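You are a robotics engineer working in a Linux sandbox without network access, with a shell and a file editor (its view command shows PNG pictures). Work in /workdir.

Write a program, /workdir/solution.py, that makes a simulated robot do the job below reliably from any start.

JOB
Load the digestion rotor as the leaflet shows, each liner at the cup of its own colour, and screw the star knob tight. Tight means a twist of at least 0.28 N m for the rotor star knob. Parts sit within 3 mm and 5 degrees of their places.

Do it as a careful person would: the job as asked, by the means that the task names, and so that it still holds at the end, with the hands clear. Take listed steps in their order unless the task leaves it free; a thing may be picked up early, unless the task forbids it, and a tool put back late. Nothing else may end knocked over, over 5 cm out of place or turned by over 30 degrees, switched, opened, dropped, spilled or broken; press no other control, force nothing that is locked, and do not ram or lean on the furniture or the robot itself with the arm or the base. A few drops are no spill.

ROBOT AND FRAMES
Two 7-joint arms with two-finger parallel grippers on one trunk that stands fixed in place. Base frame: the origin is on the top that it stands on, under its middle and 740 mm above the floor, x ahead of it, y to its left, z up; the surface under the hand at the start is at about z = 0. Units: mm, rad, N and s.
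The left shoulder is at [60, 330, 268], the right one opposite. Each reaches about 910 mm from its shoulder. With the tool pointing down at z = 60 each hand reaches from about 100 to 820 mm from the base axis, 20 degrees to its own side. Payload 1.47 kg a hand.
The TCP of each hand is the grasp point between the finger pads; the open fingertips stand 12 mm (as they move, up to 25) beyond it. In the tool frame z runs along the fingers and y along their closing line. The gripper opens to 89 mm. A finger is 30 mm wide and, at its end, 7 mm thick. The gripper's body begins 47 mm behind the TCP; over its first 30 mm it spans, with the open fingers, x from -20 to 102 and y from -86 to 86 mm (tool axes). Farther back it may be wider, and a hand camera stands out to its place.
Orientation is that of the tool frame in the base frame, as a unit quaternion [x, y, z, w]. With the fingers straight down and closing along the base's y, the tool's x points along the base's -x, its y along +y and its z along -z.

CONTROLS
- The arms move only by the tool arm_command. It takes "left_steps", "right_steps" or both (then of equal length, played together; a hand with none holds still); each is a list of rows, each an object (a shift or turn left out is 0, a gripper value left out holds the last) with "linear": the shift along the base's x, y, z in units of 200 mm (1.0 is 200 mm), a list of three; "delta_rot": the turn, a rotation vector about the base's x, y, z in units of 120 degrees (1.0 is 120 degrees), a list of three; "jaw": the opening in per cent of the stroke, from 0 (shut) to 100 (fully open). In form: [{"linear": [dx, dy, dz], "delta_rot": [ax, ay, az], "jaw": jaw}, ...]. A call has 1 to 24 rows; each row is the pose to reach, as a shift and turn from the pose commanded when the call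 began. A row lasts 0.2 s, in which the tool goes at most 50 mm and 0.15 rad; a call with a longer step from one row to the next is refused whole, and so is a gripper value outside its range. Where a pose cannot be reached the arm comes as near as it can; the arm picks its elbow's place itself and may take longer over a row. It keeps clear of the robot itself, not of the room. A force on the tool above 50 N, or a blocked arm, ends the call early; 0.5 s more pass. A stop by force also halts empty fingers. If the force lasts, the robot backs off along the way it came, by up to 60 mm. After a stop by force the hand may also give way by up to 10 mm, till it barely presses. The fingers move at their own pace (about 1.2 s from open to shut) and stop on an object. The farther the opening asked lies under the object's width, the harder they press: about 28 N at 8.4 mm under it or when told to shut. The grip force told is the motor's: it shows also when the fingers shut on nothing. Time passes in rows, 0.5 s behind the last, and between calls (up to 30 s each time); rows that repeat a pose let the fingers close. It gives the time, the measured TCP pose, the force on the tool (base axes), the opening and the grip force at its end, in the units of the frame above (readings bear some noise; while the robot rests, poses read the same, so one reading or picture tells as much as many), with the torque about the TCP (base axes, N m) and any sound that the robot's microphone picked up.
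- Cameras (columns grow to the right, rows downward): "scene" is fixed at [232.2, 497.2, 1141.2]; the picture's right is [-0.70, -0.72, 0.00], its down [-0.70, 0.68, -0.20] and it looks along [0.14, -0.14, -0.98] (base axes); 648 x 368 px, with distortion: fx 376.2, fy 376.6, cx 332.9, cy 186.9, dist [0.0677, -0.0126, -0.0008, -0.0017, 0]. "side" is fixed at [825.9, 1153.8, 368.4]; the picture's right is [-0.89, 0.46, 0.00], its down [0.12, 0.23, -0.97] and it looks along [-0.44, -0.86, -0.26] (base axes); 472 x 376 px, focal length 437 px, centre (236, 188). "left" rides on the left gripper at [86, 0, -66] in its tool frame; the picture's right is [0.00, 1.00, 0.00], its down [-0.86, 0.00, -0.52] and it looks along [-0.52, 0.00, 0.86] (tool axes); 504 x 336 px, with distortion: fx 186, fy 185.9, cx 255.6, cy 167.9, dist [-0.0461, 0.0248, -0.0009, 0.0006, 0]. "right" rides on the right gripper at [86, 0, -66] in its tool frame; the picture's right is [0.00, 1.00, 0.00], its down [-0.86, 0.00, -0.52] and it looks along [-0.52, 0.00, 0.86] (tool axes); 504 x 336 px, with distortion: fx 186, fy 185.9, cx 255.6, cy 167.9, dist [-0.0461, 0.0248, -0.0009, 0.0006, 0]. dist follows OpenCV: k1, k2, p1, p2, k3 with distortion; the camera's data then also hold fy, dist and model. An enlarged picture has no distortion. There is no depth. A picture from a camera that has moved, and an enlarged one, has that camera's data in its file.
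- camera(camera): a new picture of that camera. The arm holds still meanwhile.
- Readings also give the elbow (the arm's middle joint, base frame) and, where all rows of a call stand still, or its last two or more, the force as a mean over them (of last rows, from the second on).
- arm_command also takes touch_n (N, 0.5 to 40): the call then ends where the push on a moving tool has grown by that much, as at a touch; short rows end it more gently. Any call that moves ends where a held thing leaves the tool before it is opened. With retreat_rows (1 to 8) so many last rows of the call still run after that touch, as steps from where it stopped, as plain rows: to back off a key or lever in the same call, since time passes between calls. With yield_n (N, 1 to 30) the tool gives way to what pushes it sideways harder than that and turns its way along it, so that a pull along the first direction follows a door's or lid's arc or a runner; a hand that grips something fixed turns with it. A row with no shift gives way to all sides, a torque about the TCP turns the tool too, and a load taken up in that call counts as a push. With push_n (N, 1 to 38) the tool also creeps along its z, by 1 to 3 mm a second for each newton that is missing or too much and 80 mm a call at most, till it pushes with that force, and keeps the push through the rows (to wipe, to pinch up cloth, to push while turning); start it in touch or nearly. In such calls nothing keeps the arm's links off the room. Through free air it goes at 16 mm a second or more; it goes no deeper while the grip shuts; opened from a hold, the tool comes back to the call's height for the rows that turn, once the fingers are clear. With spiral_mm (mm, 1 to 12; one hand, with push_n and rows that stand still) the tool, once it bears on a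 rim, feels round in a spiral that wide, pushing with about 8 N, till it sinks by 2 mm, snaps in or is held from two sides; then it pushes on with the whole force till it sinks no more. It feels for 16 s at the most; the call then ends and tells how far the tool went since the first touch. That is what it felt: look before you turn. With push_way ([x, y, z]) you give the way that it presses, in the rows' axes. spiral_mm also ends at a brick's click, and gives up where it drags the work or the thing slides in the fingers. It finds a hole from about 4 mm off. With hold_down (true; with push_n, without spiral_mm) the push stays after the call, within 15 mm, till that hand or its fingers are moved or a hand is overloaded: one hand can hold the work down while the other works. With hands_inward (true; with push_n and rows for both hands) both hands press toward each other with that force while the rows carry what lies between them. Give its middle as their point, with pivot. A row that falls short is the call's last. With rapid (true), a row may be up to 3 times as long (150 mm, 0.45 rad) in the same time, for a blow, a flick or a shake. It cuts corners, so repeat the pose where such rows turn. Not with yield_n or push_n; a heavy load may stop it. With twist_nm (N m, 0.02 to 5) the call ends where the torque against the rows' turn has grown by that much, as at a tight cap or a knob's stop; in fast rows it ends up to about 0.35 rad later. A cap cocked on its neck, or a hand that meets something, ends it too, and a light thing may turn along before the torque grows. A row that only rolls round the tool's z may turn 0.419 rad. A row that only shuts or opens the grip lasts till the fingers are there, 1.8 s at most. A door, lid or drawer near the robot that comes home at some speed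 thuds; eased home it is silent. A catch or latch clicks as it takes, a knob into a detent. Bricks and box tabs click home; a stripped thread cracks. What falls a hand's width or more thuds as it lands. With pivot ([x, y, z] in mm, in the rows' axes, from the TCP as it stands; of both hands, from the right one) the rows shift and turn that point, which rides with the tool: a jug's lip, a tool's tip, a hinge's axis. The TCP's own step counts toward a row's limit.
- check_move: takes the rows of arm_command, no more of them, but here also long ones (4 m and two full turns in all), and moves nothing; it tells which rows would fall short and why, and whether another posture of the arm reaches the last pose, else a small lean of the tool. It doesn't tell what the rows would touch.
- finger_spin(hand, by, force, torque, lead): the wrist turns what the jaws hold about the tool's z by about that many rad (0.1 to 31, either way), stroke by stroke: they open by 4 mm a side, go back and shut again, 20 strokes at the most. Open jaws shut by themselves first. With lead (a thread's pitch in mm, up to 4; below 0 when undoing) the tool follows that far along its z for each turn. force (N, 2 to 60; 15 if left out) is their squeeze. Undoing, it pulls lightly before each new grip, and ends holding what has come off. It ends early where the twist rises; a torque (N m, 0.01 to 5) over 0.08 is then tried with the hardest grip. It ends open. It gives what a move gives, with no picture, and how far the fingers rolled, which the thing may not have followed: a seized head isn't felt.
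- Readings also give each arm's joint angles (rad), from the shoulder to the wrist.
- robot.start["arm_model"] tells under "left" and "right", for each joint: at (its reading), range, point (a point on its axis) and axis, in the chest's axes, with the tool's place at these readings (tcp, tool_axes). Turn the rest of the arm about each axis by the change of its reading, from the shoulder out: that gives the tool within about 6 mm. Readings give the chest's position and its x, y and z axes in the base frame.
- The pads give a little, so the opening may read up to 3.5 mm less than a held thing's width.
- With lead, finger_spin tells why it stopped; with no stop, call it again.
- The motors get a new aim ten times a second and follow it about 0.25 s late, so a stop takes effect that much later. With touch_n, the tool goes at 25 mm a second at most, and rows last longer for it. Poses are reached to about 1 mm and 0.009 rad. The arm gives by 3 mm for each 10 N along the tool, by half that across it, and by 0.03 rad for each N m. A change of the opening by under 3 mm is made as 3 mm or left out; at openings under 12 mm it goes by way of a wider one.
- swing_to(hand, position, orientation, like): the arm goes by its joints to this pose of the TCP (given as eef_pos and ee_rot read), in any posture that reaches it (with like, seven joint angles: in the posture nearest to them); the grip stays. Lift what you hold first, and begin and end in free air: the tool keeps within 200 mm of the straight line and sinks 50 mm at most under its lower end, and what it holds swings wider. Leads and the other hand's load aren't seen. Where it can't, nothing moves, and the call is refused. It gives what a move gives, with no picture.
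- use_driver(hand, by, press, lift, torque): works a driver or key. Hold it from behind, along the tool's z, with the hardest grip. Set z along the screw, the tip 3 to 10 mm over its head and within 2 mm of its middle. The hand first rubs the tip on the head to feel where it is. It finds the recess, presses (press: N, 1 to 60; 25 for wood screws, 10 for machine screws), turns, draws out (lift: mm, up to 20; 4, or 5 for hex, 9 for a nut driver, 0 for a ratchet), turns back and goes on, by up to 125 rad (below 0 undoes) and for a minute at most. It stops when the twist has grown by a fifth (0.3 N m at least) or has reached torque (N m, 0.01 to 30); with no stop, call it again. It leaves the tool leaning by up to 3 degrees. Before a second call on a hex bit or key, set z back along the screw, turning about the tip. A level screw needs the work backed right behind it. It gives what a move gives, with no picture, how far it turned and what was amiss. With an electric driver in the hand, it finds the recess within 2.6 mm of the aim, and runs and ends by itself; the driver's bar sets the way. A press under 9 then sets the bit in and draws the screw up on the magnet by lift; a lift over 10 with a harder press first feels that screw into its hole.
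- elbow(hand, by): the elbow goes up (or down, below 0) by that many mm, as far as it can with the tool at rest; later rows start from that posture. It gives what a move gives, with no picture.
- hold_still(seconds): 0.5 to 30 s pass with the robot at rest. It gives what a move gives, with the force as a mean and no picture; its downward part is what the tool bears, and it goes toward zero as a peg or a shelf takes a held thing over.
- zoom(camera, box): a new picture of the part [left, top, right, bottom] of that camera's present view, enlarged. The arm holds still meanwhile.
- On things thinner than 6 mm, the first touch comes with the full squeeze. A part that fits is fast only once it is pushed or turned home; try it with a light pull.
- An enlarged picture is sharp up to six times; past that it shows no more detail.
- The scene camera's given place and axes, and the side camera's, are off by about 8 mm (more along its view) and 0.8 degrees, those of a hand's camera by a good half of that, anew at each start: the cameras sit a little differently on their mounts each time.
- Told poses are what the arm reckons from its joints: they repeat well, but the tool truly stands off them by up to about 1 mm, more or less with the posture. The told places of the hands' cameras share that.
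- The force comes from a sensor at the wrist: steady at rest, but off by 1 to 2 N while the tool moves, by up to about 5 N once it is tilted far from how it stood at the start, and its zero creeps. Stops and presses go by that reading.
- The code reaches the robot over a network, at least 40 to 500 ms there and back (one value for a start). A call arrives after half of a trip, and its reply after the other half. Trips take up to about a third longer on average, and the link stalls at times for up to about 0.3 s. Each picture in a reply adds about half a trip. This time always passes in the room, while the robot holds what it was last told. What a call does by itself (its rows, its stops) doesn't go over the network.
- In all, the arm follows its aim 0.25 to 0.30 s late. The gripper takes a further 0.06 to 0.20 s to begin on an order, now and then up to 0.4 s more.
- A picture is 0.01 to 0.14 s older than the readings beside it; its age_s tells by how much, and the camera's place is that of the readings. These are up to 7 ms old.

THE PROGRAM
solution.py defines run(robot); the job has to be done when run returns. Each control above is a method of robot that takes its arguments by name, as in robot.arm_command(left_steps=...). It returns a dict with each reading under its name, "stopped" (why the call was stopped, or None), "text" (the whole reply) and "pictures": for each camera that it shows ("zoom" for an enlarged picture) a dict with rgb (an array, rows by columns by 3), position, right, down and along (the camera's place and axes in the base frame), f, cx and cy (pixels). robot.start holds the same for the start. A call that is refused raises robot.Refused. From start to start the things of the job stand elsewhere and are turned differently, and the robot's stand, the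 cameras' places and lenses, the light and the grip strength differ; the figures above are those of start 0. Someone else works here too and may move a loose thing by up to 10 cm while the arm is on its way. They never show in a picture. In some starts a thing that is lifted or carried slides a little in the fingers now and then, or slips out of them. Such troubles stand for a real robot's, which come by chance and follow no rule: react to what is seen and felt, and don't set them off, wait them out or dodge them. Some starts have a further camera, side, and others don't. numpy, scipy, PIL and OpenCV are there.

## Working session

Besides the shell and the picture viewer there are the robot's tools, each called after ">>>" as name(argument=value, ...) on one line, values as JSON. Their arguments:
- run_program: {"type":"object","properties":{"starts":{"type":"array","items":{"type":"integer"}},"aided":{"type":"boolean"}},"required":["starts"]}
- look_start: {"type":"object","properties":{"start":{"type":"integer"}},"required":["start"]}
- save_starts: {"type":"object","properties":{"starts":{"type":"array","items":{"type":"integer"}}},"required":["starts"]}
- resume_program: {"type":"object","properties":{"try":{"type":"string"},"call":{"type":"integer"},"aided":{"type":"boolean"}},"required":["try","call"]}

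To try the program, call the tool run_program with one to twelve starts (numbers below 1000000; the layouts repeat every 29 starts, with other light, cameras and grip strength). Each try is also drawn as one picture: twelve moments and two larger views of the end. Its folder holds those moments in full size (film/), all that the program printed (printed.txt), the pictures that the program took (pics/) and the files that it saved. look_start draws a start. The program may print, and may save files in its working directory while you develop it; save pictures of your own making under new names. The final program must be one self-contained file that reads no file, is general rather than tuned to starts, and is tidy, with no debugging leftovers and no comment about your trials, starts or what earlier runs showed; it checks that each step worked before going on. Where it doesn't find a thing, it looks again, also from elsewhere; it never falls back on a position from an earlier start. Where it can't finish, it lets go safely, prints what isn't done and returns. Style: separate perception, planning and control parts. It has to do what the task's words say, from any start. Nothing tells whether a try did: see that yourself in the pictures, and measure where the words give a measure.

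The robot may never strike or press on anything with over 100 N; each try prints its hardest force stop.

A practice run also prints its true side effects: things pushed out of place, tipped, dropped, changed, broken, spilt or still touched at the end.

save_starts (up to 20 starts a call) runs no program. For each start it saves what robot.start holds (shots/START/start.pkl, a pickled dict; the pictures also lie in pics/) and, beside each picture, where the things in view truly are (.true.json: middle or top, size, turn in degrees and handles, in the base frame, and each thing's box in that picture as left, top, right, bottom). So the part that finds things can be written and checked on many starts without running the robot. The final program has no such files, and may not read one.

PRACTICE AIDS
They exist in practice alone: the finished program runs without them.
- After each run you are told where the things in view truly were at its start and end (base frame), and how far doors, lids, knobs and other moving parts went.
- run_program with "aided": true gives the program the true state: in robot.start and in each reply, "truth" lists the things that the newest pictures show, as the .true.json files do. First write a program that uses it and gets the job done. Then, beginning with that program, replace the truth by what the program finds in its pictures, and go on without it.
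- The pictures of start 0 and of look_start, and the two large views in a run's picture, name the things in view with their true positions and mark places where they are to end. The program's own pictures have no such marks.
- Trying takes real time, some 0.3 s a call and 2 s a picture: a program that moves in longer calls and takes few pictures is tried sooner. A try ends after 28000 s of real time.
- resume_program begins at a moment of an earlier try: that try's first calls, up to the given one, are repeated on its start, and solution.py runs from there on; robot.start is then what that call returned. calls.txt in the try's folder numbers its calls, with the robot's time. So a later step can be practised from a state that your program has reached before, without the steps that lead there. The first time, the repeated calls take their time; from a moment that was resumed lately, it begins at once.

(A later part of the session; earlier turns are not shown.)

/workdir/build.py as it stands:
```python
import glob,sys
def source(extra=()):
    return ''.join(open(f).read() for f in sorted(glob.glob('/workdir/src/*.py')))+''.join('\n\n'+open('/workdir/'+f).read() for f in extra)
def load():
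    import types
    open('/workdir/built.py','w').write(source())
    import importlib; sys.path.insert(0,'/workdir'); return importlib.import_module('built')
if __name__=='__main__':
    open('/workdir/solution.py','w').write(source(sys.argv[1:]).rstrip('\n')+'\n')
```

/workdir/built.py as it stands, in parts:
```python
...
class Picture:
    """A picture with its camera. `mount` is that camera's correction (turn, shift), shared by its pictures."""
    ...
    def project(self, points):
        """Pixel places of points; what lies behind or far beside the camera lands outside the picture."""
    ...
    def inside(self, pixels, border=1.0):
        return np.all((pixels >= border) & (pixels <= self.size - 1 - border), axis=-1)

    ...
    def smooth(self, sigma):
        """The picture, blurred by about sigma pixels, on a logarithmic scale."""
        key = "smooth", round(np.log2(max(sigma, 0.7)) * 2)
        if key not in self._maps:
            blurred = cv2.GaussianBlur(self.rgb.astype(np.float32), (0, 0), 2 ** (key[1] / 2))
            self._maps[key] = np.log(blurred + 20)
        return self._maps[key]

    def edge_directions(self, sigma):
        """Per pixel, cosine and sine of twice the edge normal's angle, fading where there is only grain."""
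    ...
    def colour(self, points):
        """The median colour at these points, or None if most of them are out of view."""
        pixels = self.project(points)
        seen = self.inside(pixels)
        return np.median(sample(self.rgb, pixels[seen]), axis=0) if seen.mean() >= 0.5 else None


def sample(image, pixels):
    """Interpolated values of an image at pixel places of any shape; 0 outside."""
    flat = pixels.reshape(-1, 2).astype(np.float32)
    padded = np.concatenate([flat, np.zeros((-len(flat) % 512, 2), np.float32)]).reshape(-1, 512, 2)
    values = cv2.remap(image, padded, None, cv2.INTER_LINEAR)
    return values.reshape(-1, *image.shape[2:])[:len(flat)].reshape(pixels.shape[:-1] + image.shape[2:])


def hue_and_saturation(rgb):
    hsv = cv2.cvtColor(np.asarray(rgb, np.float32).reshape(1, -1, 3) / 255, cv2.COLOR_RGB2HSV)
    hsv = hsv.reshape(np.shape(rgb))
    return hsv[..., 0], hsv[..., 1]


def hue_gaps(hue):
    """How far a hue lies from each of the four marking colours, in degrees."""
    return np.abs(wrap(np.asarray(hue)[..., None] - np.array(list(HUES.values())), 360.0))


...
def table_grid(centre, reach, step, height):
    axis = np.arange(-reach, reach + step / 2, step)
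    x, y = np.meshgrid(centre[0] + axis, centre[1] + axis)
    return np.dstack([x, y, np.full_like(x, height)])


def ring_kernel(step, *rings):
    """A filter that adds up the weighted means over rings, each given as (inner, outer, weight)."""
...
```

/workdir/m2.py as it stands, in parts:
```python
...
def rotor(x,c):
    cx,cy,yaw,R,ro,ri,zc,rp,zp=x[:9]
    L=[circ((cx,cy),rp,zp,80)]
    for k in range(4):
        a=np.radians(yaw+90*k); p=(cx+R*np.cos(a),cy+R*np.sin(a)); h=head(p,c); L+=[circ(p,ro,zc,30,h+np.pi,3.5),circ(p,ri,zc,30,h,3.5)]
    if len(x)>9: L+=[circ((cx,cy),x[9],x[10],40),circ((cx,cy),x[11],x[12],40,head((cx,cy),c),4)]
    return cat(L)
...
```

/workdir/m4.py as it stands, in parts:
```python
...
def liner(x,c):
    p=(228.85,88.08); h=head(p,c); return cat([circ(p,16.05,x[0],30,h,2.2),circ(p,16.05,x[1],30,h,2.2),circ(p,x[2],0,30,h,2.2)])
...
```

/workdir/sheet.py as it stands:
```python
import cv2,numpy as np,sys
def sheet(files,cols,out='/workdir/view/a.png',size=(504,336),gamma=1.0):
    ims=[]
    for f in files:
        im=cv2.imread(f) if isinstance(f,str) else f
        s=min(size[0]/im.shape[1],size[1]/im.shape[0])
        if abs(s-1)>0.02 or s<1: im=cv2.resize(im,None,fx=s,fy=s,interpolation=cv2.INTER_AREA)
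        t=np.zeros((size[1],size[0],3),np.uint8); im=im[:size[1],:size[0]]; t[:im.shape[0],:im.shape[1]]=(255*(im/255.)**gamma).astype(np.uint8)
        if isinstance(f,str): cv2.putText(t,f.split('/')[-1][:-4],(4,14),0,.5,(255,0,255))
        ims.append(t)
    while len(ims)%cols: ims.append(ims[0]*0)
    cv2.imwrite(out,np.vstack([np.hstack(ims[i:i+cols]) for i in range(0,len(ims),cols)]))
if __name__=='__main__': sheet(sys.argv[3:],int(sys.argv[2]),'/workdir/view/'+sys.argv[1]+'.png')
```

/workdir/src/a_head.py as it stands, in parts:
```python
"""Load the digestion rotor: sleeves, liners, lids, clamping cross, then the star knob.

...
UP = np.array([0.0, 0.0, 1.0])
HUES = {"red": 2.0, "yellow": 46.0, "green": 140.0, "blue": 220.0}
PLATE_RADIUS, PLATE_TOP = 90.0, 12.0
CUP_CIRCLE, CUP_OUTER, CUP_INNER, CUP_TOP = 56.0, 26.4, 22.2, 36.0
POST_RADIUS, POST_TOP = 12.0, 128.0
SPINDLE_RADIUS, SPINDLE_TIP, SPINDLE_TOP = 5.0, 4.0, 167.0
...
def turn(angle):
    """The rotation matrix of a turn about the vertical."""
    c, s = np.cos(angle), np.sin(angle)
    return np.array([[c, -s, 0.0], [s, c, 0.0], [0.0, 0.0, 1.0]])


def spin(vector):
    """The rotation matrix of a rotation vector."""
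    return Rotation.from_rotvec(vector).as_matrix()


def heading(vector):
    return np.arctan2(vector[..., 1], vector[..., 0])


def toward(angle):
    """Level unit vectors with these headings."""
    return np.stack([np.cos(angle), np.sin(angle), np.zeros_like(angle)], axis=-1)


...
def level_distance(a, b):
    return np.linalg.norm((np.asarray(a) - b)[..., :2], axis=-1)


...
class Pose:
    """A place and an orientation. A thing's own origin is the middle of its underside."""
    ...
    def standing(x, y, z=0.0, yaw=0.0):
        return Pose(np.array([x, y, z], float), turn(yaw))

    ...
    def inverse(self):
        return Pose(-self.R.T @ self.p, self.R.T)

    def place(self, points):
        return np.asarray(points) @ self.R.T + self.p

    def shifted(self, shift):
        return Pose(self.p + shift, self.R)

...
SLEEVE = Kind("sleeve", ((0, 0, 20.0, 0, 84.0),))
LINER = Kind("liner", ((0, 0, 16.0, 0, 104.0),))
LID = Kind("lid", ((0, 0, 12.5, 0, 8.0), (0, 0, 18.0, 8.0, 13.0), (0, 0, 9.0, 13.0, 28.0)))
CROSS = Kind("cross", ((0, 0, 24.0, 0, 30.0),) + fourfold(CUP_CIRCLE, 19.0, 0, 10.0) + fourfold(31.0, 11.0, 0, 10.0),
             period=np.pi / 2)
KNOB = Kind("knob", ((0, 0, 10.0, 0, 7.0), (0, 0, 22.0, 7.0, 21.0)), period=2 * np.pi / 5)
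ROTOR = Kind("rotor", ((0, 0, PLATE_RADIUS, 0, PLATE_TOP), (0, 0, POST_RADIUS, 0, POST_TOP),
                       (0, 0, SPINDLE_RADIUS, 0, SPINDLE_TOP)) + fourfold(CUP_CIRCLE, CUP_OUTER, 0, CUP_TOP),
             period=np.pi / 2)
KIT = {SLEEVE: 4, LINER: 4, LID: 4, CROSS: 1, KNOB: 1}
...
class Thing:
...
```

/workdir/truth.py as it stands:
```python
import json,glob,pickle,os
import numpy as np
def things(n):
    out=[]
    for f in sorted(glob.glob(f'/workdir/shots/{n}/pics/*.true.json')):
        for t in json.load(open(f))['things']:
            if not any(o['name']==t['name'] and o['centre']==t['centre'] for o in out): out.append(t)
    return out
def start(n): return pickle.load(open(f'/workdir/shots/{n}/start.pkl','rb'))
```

View /workdir/view/a.png

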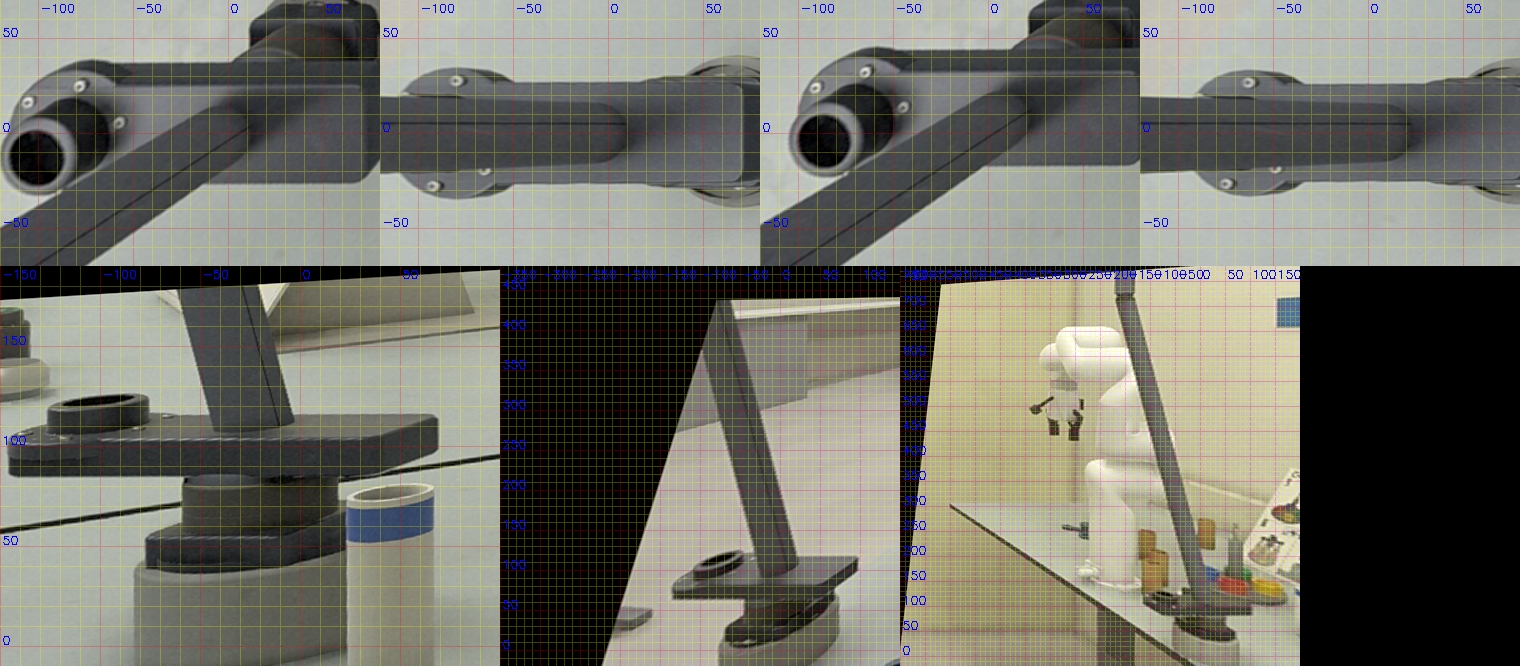

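View /workdir/view/b.png

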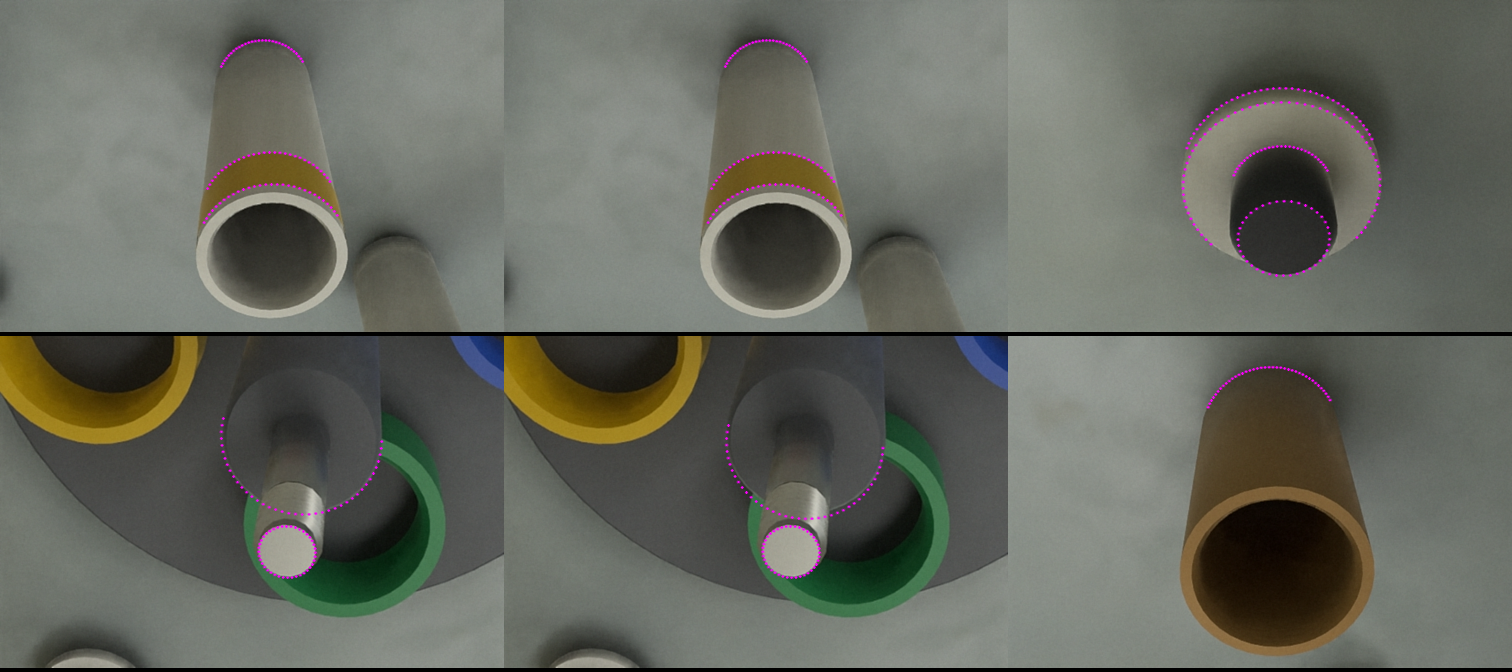

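```bash
cd /workdir; sed -i 's/POST_RADIUS, POST_TOP = 12.0, 128.0/POST_RADIUS, POST_TOP = 14.0, 121.5/; s/^from scipy.optimize import .*/from scipy.optimize import linear_sum_assignment, minimize/' src/a_head.py
cat > src/c_outline.py <<'E'

# ---- Outlines, and their fit to a picture ---------------------------------------------

def arc(radius, z, count, centre=(0.0, 0.0), middle=0.0, span=2 * np.pi):
    """Points and tangents along a level arc."""
    angles = middle + ((np.arange(count) + 0.5) / count - 0.5) * span
    return radius * toward(angles) + [centre[0], centre[1], z], toward(angles + np.pi / 2)


def flanks(radius, bottom, top, count, eye):
    """Points and tangents along the two silhouette lines of an upright cylinder."""
    aside = np.arccos(min(radius / max(np.hypot(eye[0], eye[1]), 1e-6), 1.0))
    feet = radius * toward(heading(eye) + np.array([aside, -aside]))
    points = (feet[:, None] + np.linspace(bottom, top, count)[:, None] * UP).reshape(-1, 3)
    return points, np.tile(UP, (len(points), 1))


def lobes(radius, depth, z, count):
    """Points and tangents round a five-lobed outline."""
    angles = np.arange(count) * 2 * np.pi / count
    radii = (radius + depth * np.cos(5 * angles))[:, None]
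    tangents = radii * toward(angles + np.pi / 2) - 5 * depth * np.sin(5 * angles)[:, None] * toward(angles)
    return radii * toward(angles) + z * UP, tangents / np.linalg.norm(tangents, axis=1, keepdims=True)


def edges_of(kind, eye):
    """The edges of a thing in its own frame, for a camera at `eye`."""
    near = heading(eye)
    quarters = np.arange(4) * np.pi / 2
    if kind is SLEEVE:
        return [arc(20.0, 84, 48), arc(17.5, 84, 48), flanks(20.0, 6, 78, 12, eye), arc(20.0, 0, 14, middle=near, span=2.2)]
    if kind is LINER:
        return [arc(16.0, 104, 44), arc(13.6, 104, 44), flanks(16.0, 10, 98, 12, eye),
                arc(16.0, 100.4, 10, middle=near, span=2.2), arc(16.0, 85.4, 10, middle=near, span=2.2),
                arc(15.6, 0, 10, middle=near, span=2.2)]
    if kind is LID:
        return [arc(17.6, 13, 48), arc(18.0, 8.5, 16, middle=near, span=2.4), arc(9.0, 13, 16, middle=near, span=2.6),
                arc(7.5, 28, 24), flanks(9.0, 14, 26, 6, eye)]
    if kind is CROSS:
        rings = [(angle, CUP_CIRCLE * toward(angle)) for angle in quarters]
        return ([arc(24.0, 30, 48), arc(5.4, 30, 24)] + [arc(9.7, 10, 16, centre) for _, centre in rings]
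                + [arc(19.0, 10, 20, centre, angle, 4.6) for angle, centre in rings])
    if kind is KNOB:
        return [lobes(20.2, 1.7, 21.3, 80), lobes(4.9, 0.4, 21.3, 25)]
    cups = [(centre, heading(eye - centre)) for centre in CUP_CIRCLE * toward(quarters)]
    return ([arc(PLATE_RADIUS, PLATE_TOP, 60), arc(SPINDLE_TIP, SPINDLE_TOP, 24)]
            + [arc(CUP_OUTER, CUP_TOP, 24, centre, facing + np.pi, 3.5) for centre, facing in cups]
            + [arc(CUP_INNER, CUP_TOP, 24, centre, facing, 3.5) for centre, facing in cups])


def hidden(points, eye, things, shrink=0.8):
    """Which points lie behind one of the things, seen from `eye`."""
    blocked = np.zeros(len(points), bool)
    for thing in things:
        back = thing.pose.inverse()
        start = back.place(points)
        ray = back.place(eye) - start
        rise = np.where(np.abs(ray[:, 2]) < 1e-6, 1e-6, ray[:, 2])
        for x, y, radius, bottom, top in thing.kind.solids:
            ends = (np.array([[bottom + shrink], [top - shrink]]) - start[:, 2]) / rise
            first, last = np.maximum(ends.min(0), 0), np.minimum(ends.max(0), 1)
            offset = start[:, :2] - [x, y]
            nearest = np.clip(-(offset * ray[:, :2]).sum(1) / ((ray[:, :2] ** 2).sum(1) + 1e-9), first, last)
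            blocked |= (first < last) & (np.linalg.norm(offset + nearest[:, None] * ray[:, :2], axis=1) < radius - shrink)
    return blocked


def outline(picture, thing, others):
    """The edge points and tangents of a thing that the camera can see, in the thing's frame."""
    eye = picture.pose.p
    points, tangents = map(np.vstack, zip(*edges_of(thing.kind, thing.pose.inverse().place(eye))))
    visible = ~hidden(thing.pose.place(points), eye, [thing, *others])
    return points[visible], tangents[visible]


def edge_normals(picture, pose, points, tangents):
    pixels = picture.project(pose.place(points))
    along = picture.project(pose.place(points + 0.2 * tangents)) - pixels
    along /= np.linalg.norm(along, axis=1, keepdims=True) + 1e-9
    return pixels, np.column_stack([-along[:, 1], along[:, 0]])


def outline_scores(picture, thing, others, shifts, step):
    """How well the picture's edges follow the thing's outline, up to 1, for each shift of the thing."""
    points, tangents = outline(picture, thing, others)
    if len(points) < 20:
        return np.zeros(len(shifts))
    _, normals = edge_normals(picture, thing.pose, points, tangents)
    doubled = np.column_stack([normals[:, 0] ** 2 - normals[:, 1] ** 2, 2 * normals[:, 0] * normals[:, 1]])
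    field_ = picture.edge_directions(0.5 * step * picture.scale(thing.pose.place(points.mean(0))))
    found = sample(field_, picture.project(thing.pose.place(points)[None] + shifts[:, None]))
    return (found * doubled).sum(2).mean(1)


def slide_to_fit(picture, thing, others, reach, step, turns=(np.eye(3),), axes=np.eye(3)[:2]):
    """The best place of a thing among shifts along two axes and turns about its top."""
    steps = np.arange(-round(reach / step), round(reach / step) + 1) * step
    shifts = np.array(list(itertools.product(steps, steps))) @ axes
    top = thing.pose.place(thing.kind.height * UP)
    best = replace(thing, score=-1.0)
    for rotation in turns:
        turned = replace(thing, pose=Pose(top + rotation @ (thing.pose.p - top), rotation @ thing.pose.R))
        scores = outline_scores(picture, turned, others, shifts, step)
        if scores.max() > best.score:
            best = replace(turned, pose=turned.pose.shifted(shifts[scores.argmax()]), score=float(scores.max()))
    return best


def settle(picture, thing, others, reach, any_yaw=False):
    """The place of a standing thing to about half a mm, from a guess within `reach`."""
    yaws = [0.0]
    if thing.kind.period:
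        yaws = np.arange(0, thing.kind.period, 0.1) if any_yaw else np.linspace(-0.1, 0.1, 5)
    thing = slide_to_fit(picture, thing, others, reach, 1.5, [turn(yaw) for yaw in yaws])
    yaws = np.linspace(-0.06, 0.06, 7) if thing.kind.period else [0.0]
    return slide_to_fit(picture, thing, others, 1.5, 0.5, [turn(yaw) for yaw in yaws])


def nearest_edges(picture, thing, others, width):
    """Outline points, each with the strongest edge within `width` mm of it, its normal, and pixels per mm."""
    points, tangents = outline(picture, thing, others)
    pixels, normals = edge_normals(picture, thing.pose, points, tangents)
    scale = picture.scale(thing.pose.place(thing.kind.height / 2 * UP))
    half = max(round(width * scale), 2) + 1
    across = np.arange(-half, half + 0.1, 0.5)
    profiles = sample(picture.smooth(0.8), pixels[:, None] + across[None, :, None] * normals[:, None])
    slopes = np.linalg.norm(profiles[:, 2:] - profiles[:, :-2], axis=2)
    peak, rows = slopes[:, 1:-1].argmax(1) + 1, np.arange(len(points))
    before, at, after = slopes[rows, peak - 1], slopes[rows, peak], slopes[rows, peak + 1]
    offsets = across[peak + 1] + 0.25 * (before - after) / np.minimum(before - 2 * at + after, -1e-9)
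    good = picture.inside(pixels, half + 1) & (at >= before) & (at >= after) & (at > 0.025)
    return points[good], (pixels + offsets[:, None] * normals)[good], normals[good], scale


def robust_solve(residuals, x, slack, softness, rounds):
    """Gauss-Newton steps on residuals in mm with outliers played down; x is drawn to 0 by its slack."""
    for _ in range(rounds):
        r = residuals(x)
        if len(r) < 12:
            break
        jacobian = np.column_stack([(residuals(x + delta) - r) / 1e-4 for delta in 1e-4 * np.eye(len(x))])
        weights = 3.0 / (1 + (r / softness) ** 2)
        weighted = jacobian.T * weights
        x = x - np.linalg.solve(weighted @ jacobian + np.diag(slack ** -2), weighted @ r + x / slack ** 2)
    return x


STANDING = np.array([1e-4, 1e-4, 0.3, 20.0, 20.0, 0.5])   # how far a pose may turn and shift, in its own axes
LEANING = np.array([0.02, 0.02, 0.3, 20.0, 20.0, 1.0])
HELD = np.array([0.03, 0.03, 0.3, 20.0, 20.0, 20.0])
MOUNT_SLACK = np.array([0.01, 0.01, 0.01, 5.0, 5.0, 10.0])


def nudged(pose, x):
    return pose @ Pose(x[3:6], spin(x[:3]))


def fit_pose(picture, thing, others, slack):
    """The pose of a thing to a fraction of a pixel, from a guess within a mm."""
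    x = np.zeros(6)
    for width in (1.2, 0.8, 0.5, 0.4):
        points, edges, normals, scale = nearest_edges(picture, replace(thing, pose=nudged(thing.pose, x)), others, width)

        def residuals(x):
            return ((picture.project(nudged(thing.pose, x).place(points)) - edges) * normals).sum(1) / scale

        x = robust_solve(residuals, x, slack, max(width / 3, 0.4 / scale), 2)
    thing = replace(thing, pose=nudged(thing.pose, x))
    return replace(thing, score=float(outline_scores(picture, thing, others, np.zeros((1, 3)), 0.5)[0]))


def fit_mount(sightings, others, thing_slack):
    """Corrects a camera's mount from pictures of one standing thing, each with the thing as it appears in it."""
    pictures = [picture for picture, _ in sightings]
    mount, first = pictures[0].mount, sightings[0][1]
    matches = [nearest_edges(picture, thing, others, 0.8) for picture, thing in sightings]
    x = np.concatenate([np.zeros(6), mount])
    slack = np.concatenate([thing_slack, MOUNT_SLACK])

    def residuals(x):
        mount[:] = x[6:]
        pose = nudged(first.pose, x)
        return np.concatenate([((picture.project(pose.place(points)) - edges) * normals).sum(1) / scale
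                               for picture, (points, edges, normals, scale) in zip(pictures, matches)])

    for softness in (20.0, 2.0, 0.5):
        x = robust_solve(residuals, x, slack, softness, 2)
    for width in (0.9, 0.6, 0.5):
        mount[:] = x[6:]
        thing = replace(first, pose=nudged(first.pose, x))
        matches = [nearest_edges(picture, thing, others, width) for picture in pictures]
        x = robust_solve(residuals, x, slack, width / 3, 2)
    misfit = float(np.median(np.abs(residuals(x))))
    return replace(first, pose=nudged(first.pose, x)), misfit


# ---- Finding the loose parts ----------------------------------------------------------

DARK_MIDDLES = {  # each part shows a dark disc in a lighter ring: height, disc radius, ring radii, least contrast
    SLEEVE: (84, 15, 17.5, 21, 0.15), LINER: (104, 11, 13.5, 16.5, 0.1), LID: (19, 7, 12.5, 17, 0.2),
    KNOB: (18, 16, 26, 32, 0.25), CROSS: (25, 20, 34, 42, 0.12)}


def band_colour(picture, liner, others):
    """The colour of a liner's band, or None where the picture doesn't show it."""
    eye = picture.pose.p
    near = heading(liner.pose.inverse().place(eye))
    points = liner.pose.place(np.vstack([arc(16.0, z, 7, middle=near, span=1.2)[0] for z in (90, 93, 96)]))
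    points = points[~hidden(points, eye, [liner, *others])]
    rgb = picture.colour(points) if len(points) > 10 else None
    if rgb is None:
        return None
    hue, saturation = hue_and_saturation(rgb)
    gaps = hue_gaps(hue)
    return list(HUES)[gaps.argmin()] if saturation > 0.38 and gaps.min() < 25 else None


def coloured_like(picture, thing):
    """Whether a thing's surfaces have the colours of its kind."""
    def shade(radius, z):
        rgb = picture.colour(thing.pose.place(arc(radius, z, 24)[0]))
        return (np.nan,) * 3 if rgb is None else (*hue_and_saturation(rgb), rgb.mean() + 5)

    if thing.kind is SLEEVE:
        hue, saturation, _ = shade(18.7, 84)
        return 12 < hue < 48 and saturation > 0.3
    if thing.kind is LINER:
        _, saturation, light = shade(14.8, 104)
        return saturation < 0.33 and light > 1.1 * shade(10.5, 104)[2] and light > 0.85 * shade(24, 104)[2]
    if thing.kind is LID:
        _, saturation, light = shade(15.0, 13)
        return saturation < 0.33 and light > 1.5 * shade(4.0, 28)[2] and light > 0.8 * shade(26, 0)[2]
    if thing.kind is KNOB:
        _, saturation, light = shade(12.0, 21)
        return saturation < 0.35 and 1.35 * light < shade(33, 10)[2]
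    hue, saturation, light = shade(15.0, 30)
    return 170 < hue < 250 and saturation > 0.1 and 1.15 * light < shade(85, 0)[2]


def find_parts(picture, kinds, centre, reach, others, could_stand):
    """Parts of these kinds that stand on the table round `centre`, best first."""
    step, found = 2.5, []
    light = picture.smooth(0.6 * picture.scale(np.array([centre[0], centre[1], 50.0]))).mean(2)
    for kind in kinds:
        height, disc, inner, outer, least = DARK_MIDDLES[kind]
        grid = table_grid(centre, reach + outer, step, height)
        pixels = picture.project(grid)
        contrast = cv2.filter2D(sample(light, np.clip(pixels, 0, picture.size - 1)), -1,
                                ring_kernel(step, (0, disc, -1.0), (inner, outer, 1.0)))
        peaks = (contrast == cv2.dilate(contrast, np.ones((9, 9)))) & (contrast > least) & picture.inside(pixels, 4)
        spots, strengths = grid[peaks], contrast[peaks]
        plausible = could_stand(spots * [1, 1, 0]) & ~hidden(spots, picture.pose.p, others)
        plausible &= level_distance(spots, centre) <= reach
        for spot in spots[plausible][np.argsort(-strengths[plausible])][:25]:
            part = Thing(kind, Pose.standing(spot[0], spot[1]))
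            part = settle(picture, part, others, 6.0 if kind in (CROSS, KNOB) else 4.5, any_yaw=True)
            if part.score > 0.2 and coloured_like(picture, part):
                found.append(part)
    found.sort(key=lambda part: -part.score)
    eye, distinct = picture.pose.p, []
    for part in found:
        if not hidden(part.pose.place([part.kind.height * 0.9 * UP]), eye, distinct, -3.0)[0]:
            distinct.append(replace(part, colour=band_colour(picture, part, others) if part.kind is LINER else None))
    return distinct

E
cat > devlib.py <<'E'
import build; build.load()
from built import *
import json,pickle,glob,os
from truth import things,start
from sheet import sheet
np.set_printoptions(precision=2,suppress=True,linewidth=170)
def kind_of(name):
    for k in (LID,SLEEVE,CROSS,KNOB,LINER):
        if name.endswith(k.name): return k
    return ROTOR if name=='digestion rotor' else None
def true_things(n):
    out=[]
    for t in things(n):
        k=kind_of(t['name'])
        if k: out.append(Thing(k,Pose.standing(*t['centre'][:2],yaw=np.radians(t['yaw']+(45 if k in (ROTOR,CROSS) else 0))),t['name'].split()[0] if k is LINER else None))
    return out
def true_leaflet(n):
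    l=[x for x in things(n) if x['name']=='leaflet']
    if not l: return Pose.standing(505,255,yaw=-np.pi/2)
    a=np.radians(l[0]['yaw']); return Pose(np.array(l[0]['centre'][:2]+[0])-96.5*turn(a)[:,1],turn(a))
def draw(pic,ts,others=(),im=None):
    im=np.ascontiguousarray(pic.rgb[...,::-1]).copy() if im is None else im
    for t in ts:
        P,_=outline(pic,t,others)
        for u in pic.project(t.pose.place(P)): cv2.circle(im,(int(u[0]*8),int(u[1]*8)),5,(255,0,255),-1,cv2.LINE_AA,3)
        u=pic.project(t.pose.p); cv2.putText(im,f'{t.kind.name} {t.score:.2f} {t.colour or ""}',(int(np.clip(u[0],0,400)),int(np.clip(u[1],24,330))),0,.4,(0,255,255))
    return im
E
cat > t_det.py <<'E'
from devlib import *
import time
tp={k.name:[] for k in KIT}; fp={k.name:[] for k in KIT}; miss=0; tot=0; t0=time.time()
for n in [i for i in range(0,40,2) if i!=24]:
    s=start(n); T=true_things(n); rotor=[t for t in T if t.kind is ROTOR][0]; L=true_leaflet(n); seen=set()
    def could(p):
        q=L.inverse().place(p)
        return (q[:,1]<170)&~((abs(q[:,0])<215)&(q[:,1]>-5))&(level_distance(p,rotor.pose.p)>100)&(level_distance(p,[0,0,0])>55)&(level_distance(p,[60,330,0])>70)&(level_distance(p,[60,-330,0])>70)
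    for c in ('scene','left','right'):
        pic=Picture(s['pictures'][c]); F=find_parts(pic,KIT,rotor.pose.p,600,[rotor],could)
        for f in F:
            m=[t for t in T if t.kind is f.kind and level_distance(t.pose.p,f.pose.p)<30]
            (tp if m else fp)[f.kind.name].append(f.score)
            if m:
                seen.add(id(m[0]))
                if f.colour and f.colour!=m[0].colour: print('colour',n,c,f.colour,m[0].colour)
    miss+=14-len(seen)
print('missed',miss,'time',time.time()-t0)
for k in tp: print(k,len(tp[k]),np.quantile(tp[k],[0,.1,.5,.9]),'| false',len(fp[k]),np.sort(fp[k])[::-1][:12])
E
python3 t_det.py
```

```text
missed 14 time 97.25950264930725
sleeve 130 [0.34 0.8  0.9  0.93] | false 39 [0.64 0.63 0.59 0.49 0.46 0.43 0.42 0.42 0.4  0.39 0.38 0.37]
liner 97 [0.44 0.6  0.77 0.87] | false 51 [0.69 0.68 0.67 0.56 0.53 0.52 0.5  0.49 0.45 0.43 0.41 0.39]
lid 154 [0.39 0.69 0.82 0.92] | false 63 [0.88 0.87 0.86 0.82 0.82 0.82 0.82 0.81 0.73 0.63 0.63 0.56]
cross 32 [0.21 0.23 0.26 0.42] | false 174 [0.37 0.36 0.35 0.35 0.34 0.33 0.32 0.31 0.31 0.31 0.3  0.3 ]
knob 21 [0.39 0.6  0.77 0.9 ] | false 329 [0.75 0.69 0.67 0.66 0.66 0.63 0.63 0.62 0.62 0.61 0.61 0.61]
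```

```bash
cd /workdir && ls && cat build.py devlib.py && wc -l src/*.py && cat src/a_head.py
```

```text
build.py
built.py
d0.npy
devlib.py
explore_lib.py
fitdev.py
kin_test.py
m1.py
m2.py
m3.py
m4.py
main.py
meas.py
pics
plot_layouts.py
runs
sheet.py
shots
solution.py
src
start0
t_det.py
t_far.py
truth.py
view
import glob,sys
def source(extra=()):
    return ''.join(open(f).read() for f in sorted(glob.glob('/workdir/src/*.py')))+''.join('\n\n'+open('/workdir/'+f).read() for f in extra)
def load():
    import types
    open('/workdir/built.py','w').write(source())
    import importlib; sys.path.insert(0,'/workdir'); return importlib.import_module('built')
if __name__=='__main__':
    open('/workdir/solution.py','w').write(source(sys.argv[1:]).rstrip('\n')+'\n')
import build; build.load()
from built import *
import json,pickle,glob,os
from truth import things,start
from sheet import sheet
np.set_printoptions(precision=2,suppress=True,linewidth=170)
def kind_of(name):
    for k in (LID,SLEEVE,CROSS,KNOB,LINER):
        if name.endswith(k.name): return k
    return ROTOR if name=='digestion rotor' else None
def true_things(n):
    out=[]
    for t in things(n):
        k=kind_of(t['name'])
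        if k: out.append(Thing(k,Pose.standing(*t['centre'][:2],yaw=np.radians(t['yaw']+(45 if k in (ROTOR,CROSS) else 0))),t['name'].split()[0] if k is LINER else None))
    return out
def true_leaflet(n):
    l=[x for x in things(n) if x['name']=='leaflet']
    if not l: return Pose.standing(505,255,yaw=-np.pi/2)
    a=np.radians(l[0]['yaw']); return Pose(np.array(l[0]['centre'][:2]+[0])-96.5*turn(a)[:,1],turn(a))
def draw(pic,ts,others=(),im=None):
    im=np.ascontiguousarray(pic.rgb[...,::-1]).copy() if im is None else im
    for t in ts:
        P,_=outline(pic,t,others)
        for u in pic.project(t.pose.place(P)): cv2.circle(im,(int(u[0]*8),int(u[1]*8)),5,(255,0,255),-1,cv2.LINE_AA,3)
        u=pic.project(t.pose.p); cv2.putText(im,f'{t.kind.name} {t.score:.2f} {t.colour or ""}',(int(np.clip(u[0],0,400)),int(np.clip(u[1],24,330))),0,.4,(0,255,255))
    return im
  129 src/a_head.py
  211 src/b_perception.py
  265 src/c_outline.py
  605 total
"""Load the digestion rotor: sleeves, liners, lids, clamping cross, then the star knob.

The file has five parts: the things and their sizes, perception, planning, control, and the job.
Lengths are in mm, angles in rad, forces in N; places are in the robot's base frame.
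"""
import itertools
from dataclasses import dataclass, field, replace

import cv2
import numpy as np
from scipy.optimize import linear_sum_assignment, minimize
from scipy.spatial.transform import Rotation

# ======================================================================================
# The things and their sizes
# ======================================================================================

UP = np.array([0.0, 0.0, 1.0])
HUES = {"red": 2.0, "yellow": 46.0, "green": 140.0, "blue": 220.0}

PLATE_RADIUS, PLATE_TOP = 90.0, 12.0
CUP_CIRCLE, CUP_OUTER, CUP_INNER, CUP_TOP = 56.0, 26.4, 22.2, 36.0
POST_RADIUS, POST_TOP = 14.0, 121.5
SPINDLE_RADIUS, SPINDLE_TIP, SPINDLE_TOP = 5.0, 4.0, 167.0
LEAFLET_WIDTH, LEAFLET_LENGTH, LEAFLET_LEAN = 420.0, 300.0, np.radians(30)
WALL_BEHIND_LEAFLET = 200.0


def turn(angle):
    """The rotation matrix of a turn about the vertical."""
    c, s = np.cos(angle), np.sin(angle)
    return np.array([[c, -s, 0.0], [s, c, 0.0], [0.0, 0.0, 1.0]])


def spin(vector):
    """The rotation matrix of a rotation vector."""
    return Rotation.from_rotvec(vector).as_matrix()


def heading(vector):
    return np.arctan2(vector[..., 1], vector[..., 0])


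def toward(angle):
    """Level unit vectors with these headings."""
    return np.stack([np.cos(angle), np.sin(angle), np.zeros_like(angle)], axis=-1)


def wrap(angle, period=2 * np.pi):
    return (angle + period / 2) % period - period / 2


def level_distance(a, b):
    return np.linalg.norm((np.asarray(a) - b)[..., :2], axis=-1)


@dataclass(frozen=True, eq=False)
class Pose:
    """A place and an orientation. A thing's own origin is the middle of its underside."""
    p: np.ndarray
    R: np.ndarray

    @staticmethod
    def standing(x, y, z=0.0, yaw=0.0):
        return Pose(np.array([x, y, z], float), turn(yaw))

    def __matmul__(self, other):
        return Pose(self.p + self.R @ other.p, self.R @ other.R)

    def inverse(self):
        return Pose(-self.R.T @ self.p, self.R.T)

    def place(self, points):
        return np.asarray(points) @ self.R.T + self.p

    def shifted(self, shift):
        return Pose(self.p + shift, self.R)

    def raised(self, height):
        return self.shifted(height * UP)

    @property
    def yaw(self):
        return heading(self.R[:, 0])

    @property
    def tilt(self):
        return np.arccos(np.clip(self.R[2, 2], -1, 1))


@dataclass(frozen=True, eq=False)
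class Kind:
    """What all things of one kind share."""
    name: str
    solids: tuple        # upright cylinders: x, y, radius, bottom, top
    period: float = 0.0  # the turn after which it looks the same; 0 for a round thing

    @property
    def height(self):
        return max(solid[4] for solid in self.solids)

    @property
    def radius(self):
        return max(np.hypot(solid[0], solid[1]) + solid[2] for solid in self.solids)


def fourfold(distance, radius, bottom, top):
    return tuple((x, y, radius, bottom, top) for x, y, _ in distance * toward(np.arange(4) * np.pi / 2))


SLEEVE = Kind("sleeve", ((0, 0, 20.0, 0, 84.0),))
LINER = Kind("liner", ((0, 0, 16.0, 0, 104.0),))
LID = Kind("lid", ((0, 0, 12.5, 0, 8.0), (0, 0, 18.0, 8.0, 13.0), (0, 0, 9.0, 13.0, 28.0)))
CROSS = Kind("cross", ((0, 0, 24.0, 0, 30.0),) + fourfold(CUP_CIRCLE, 19.0, 0, 10.0) + fourfold(31.0, 11.0, 0, 10.0),
             period=np.pi / 2)
KNOB = Kind("knob", ((0, 0, 10.0, 0, 7.0), (0, 0, 22.0, 7.0, 21.0)), period=2 * np.pi / 5)
ROTOR = Kind("rotor", ((0, 0, PLATE_RADIUS, 0, PLATE_TOP), (0, 0, POST_RADIUS, 0, POST_TOP),
                       (0, 0, SPINDLE_RADIUS, 0, SPINDLE_TOP)) + fourfold(CUP_CIRCLE, CUP_OUTER, 0, CUP_TOP),
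             period=np.pi / 2)
KIT = {SLEEVE: 4, LINER: 4, LID: 4, CROSS: 1, KNOB: 1}


@dataclass(eq=False)
class Thing:
    kind: Kind
    pose: Pose
    colour: str = None
    score: float = 0.0
```

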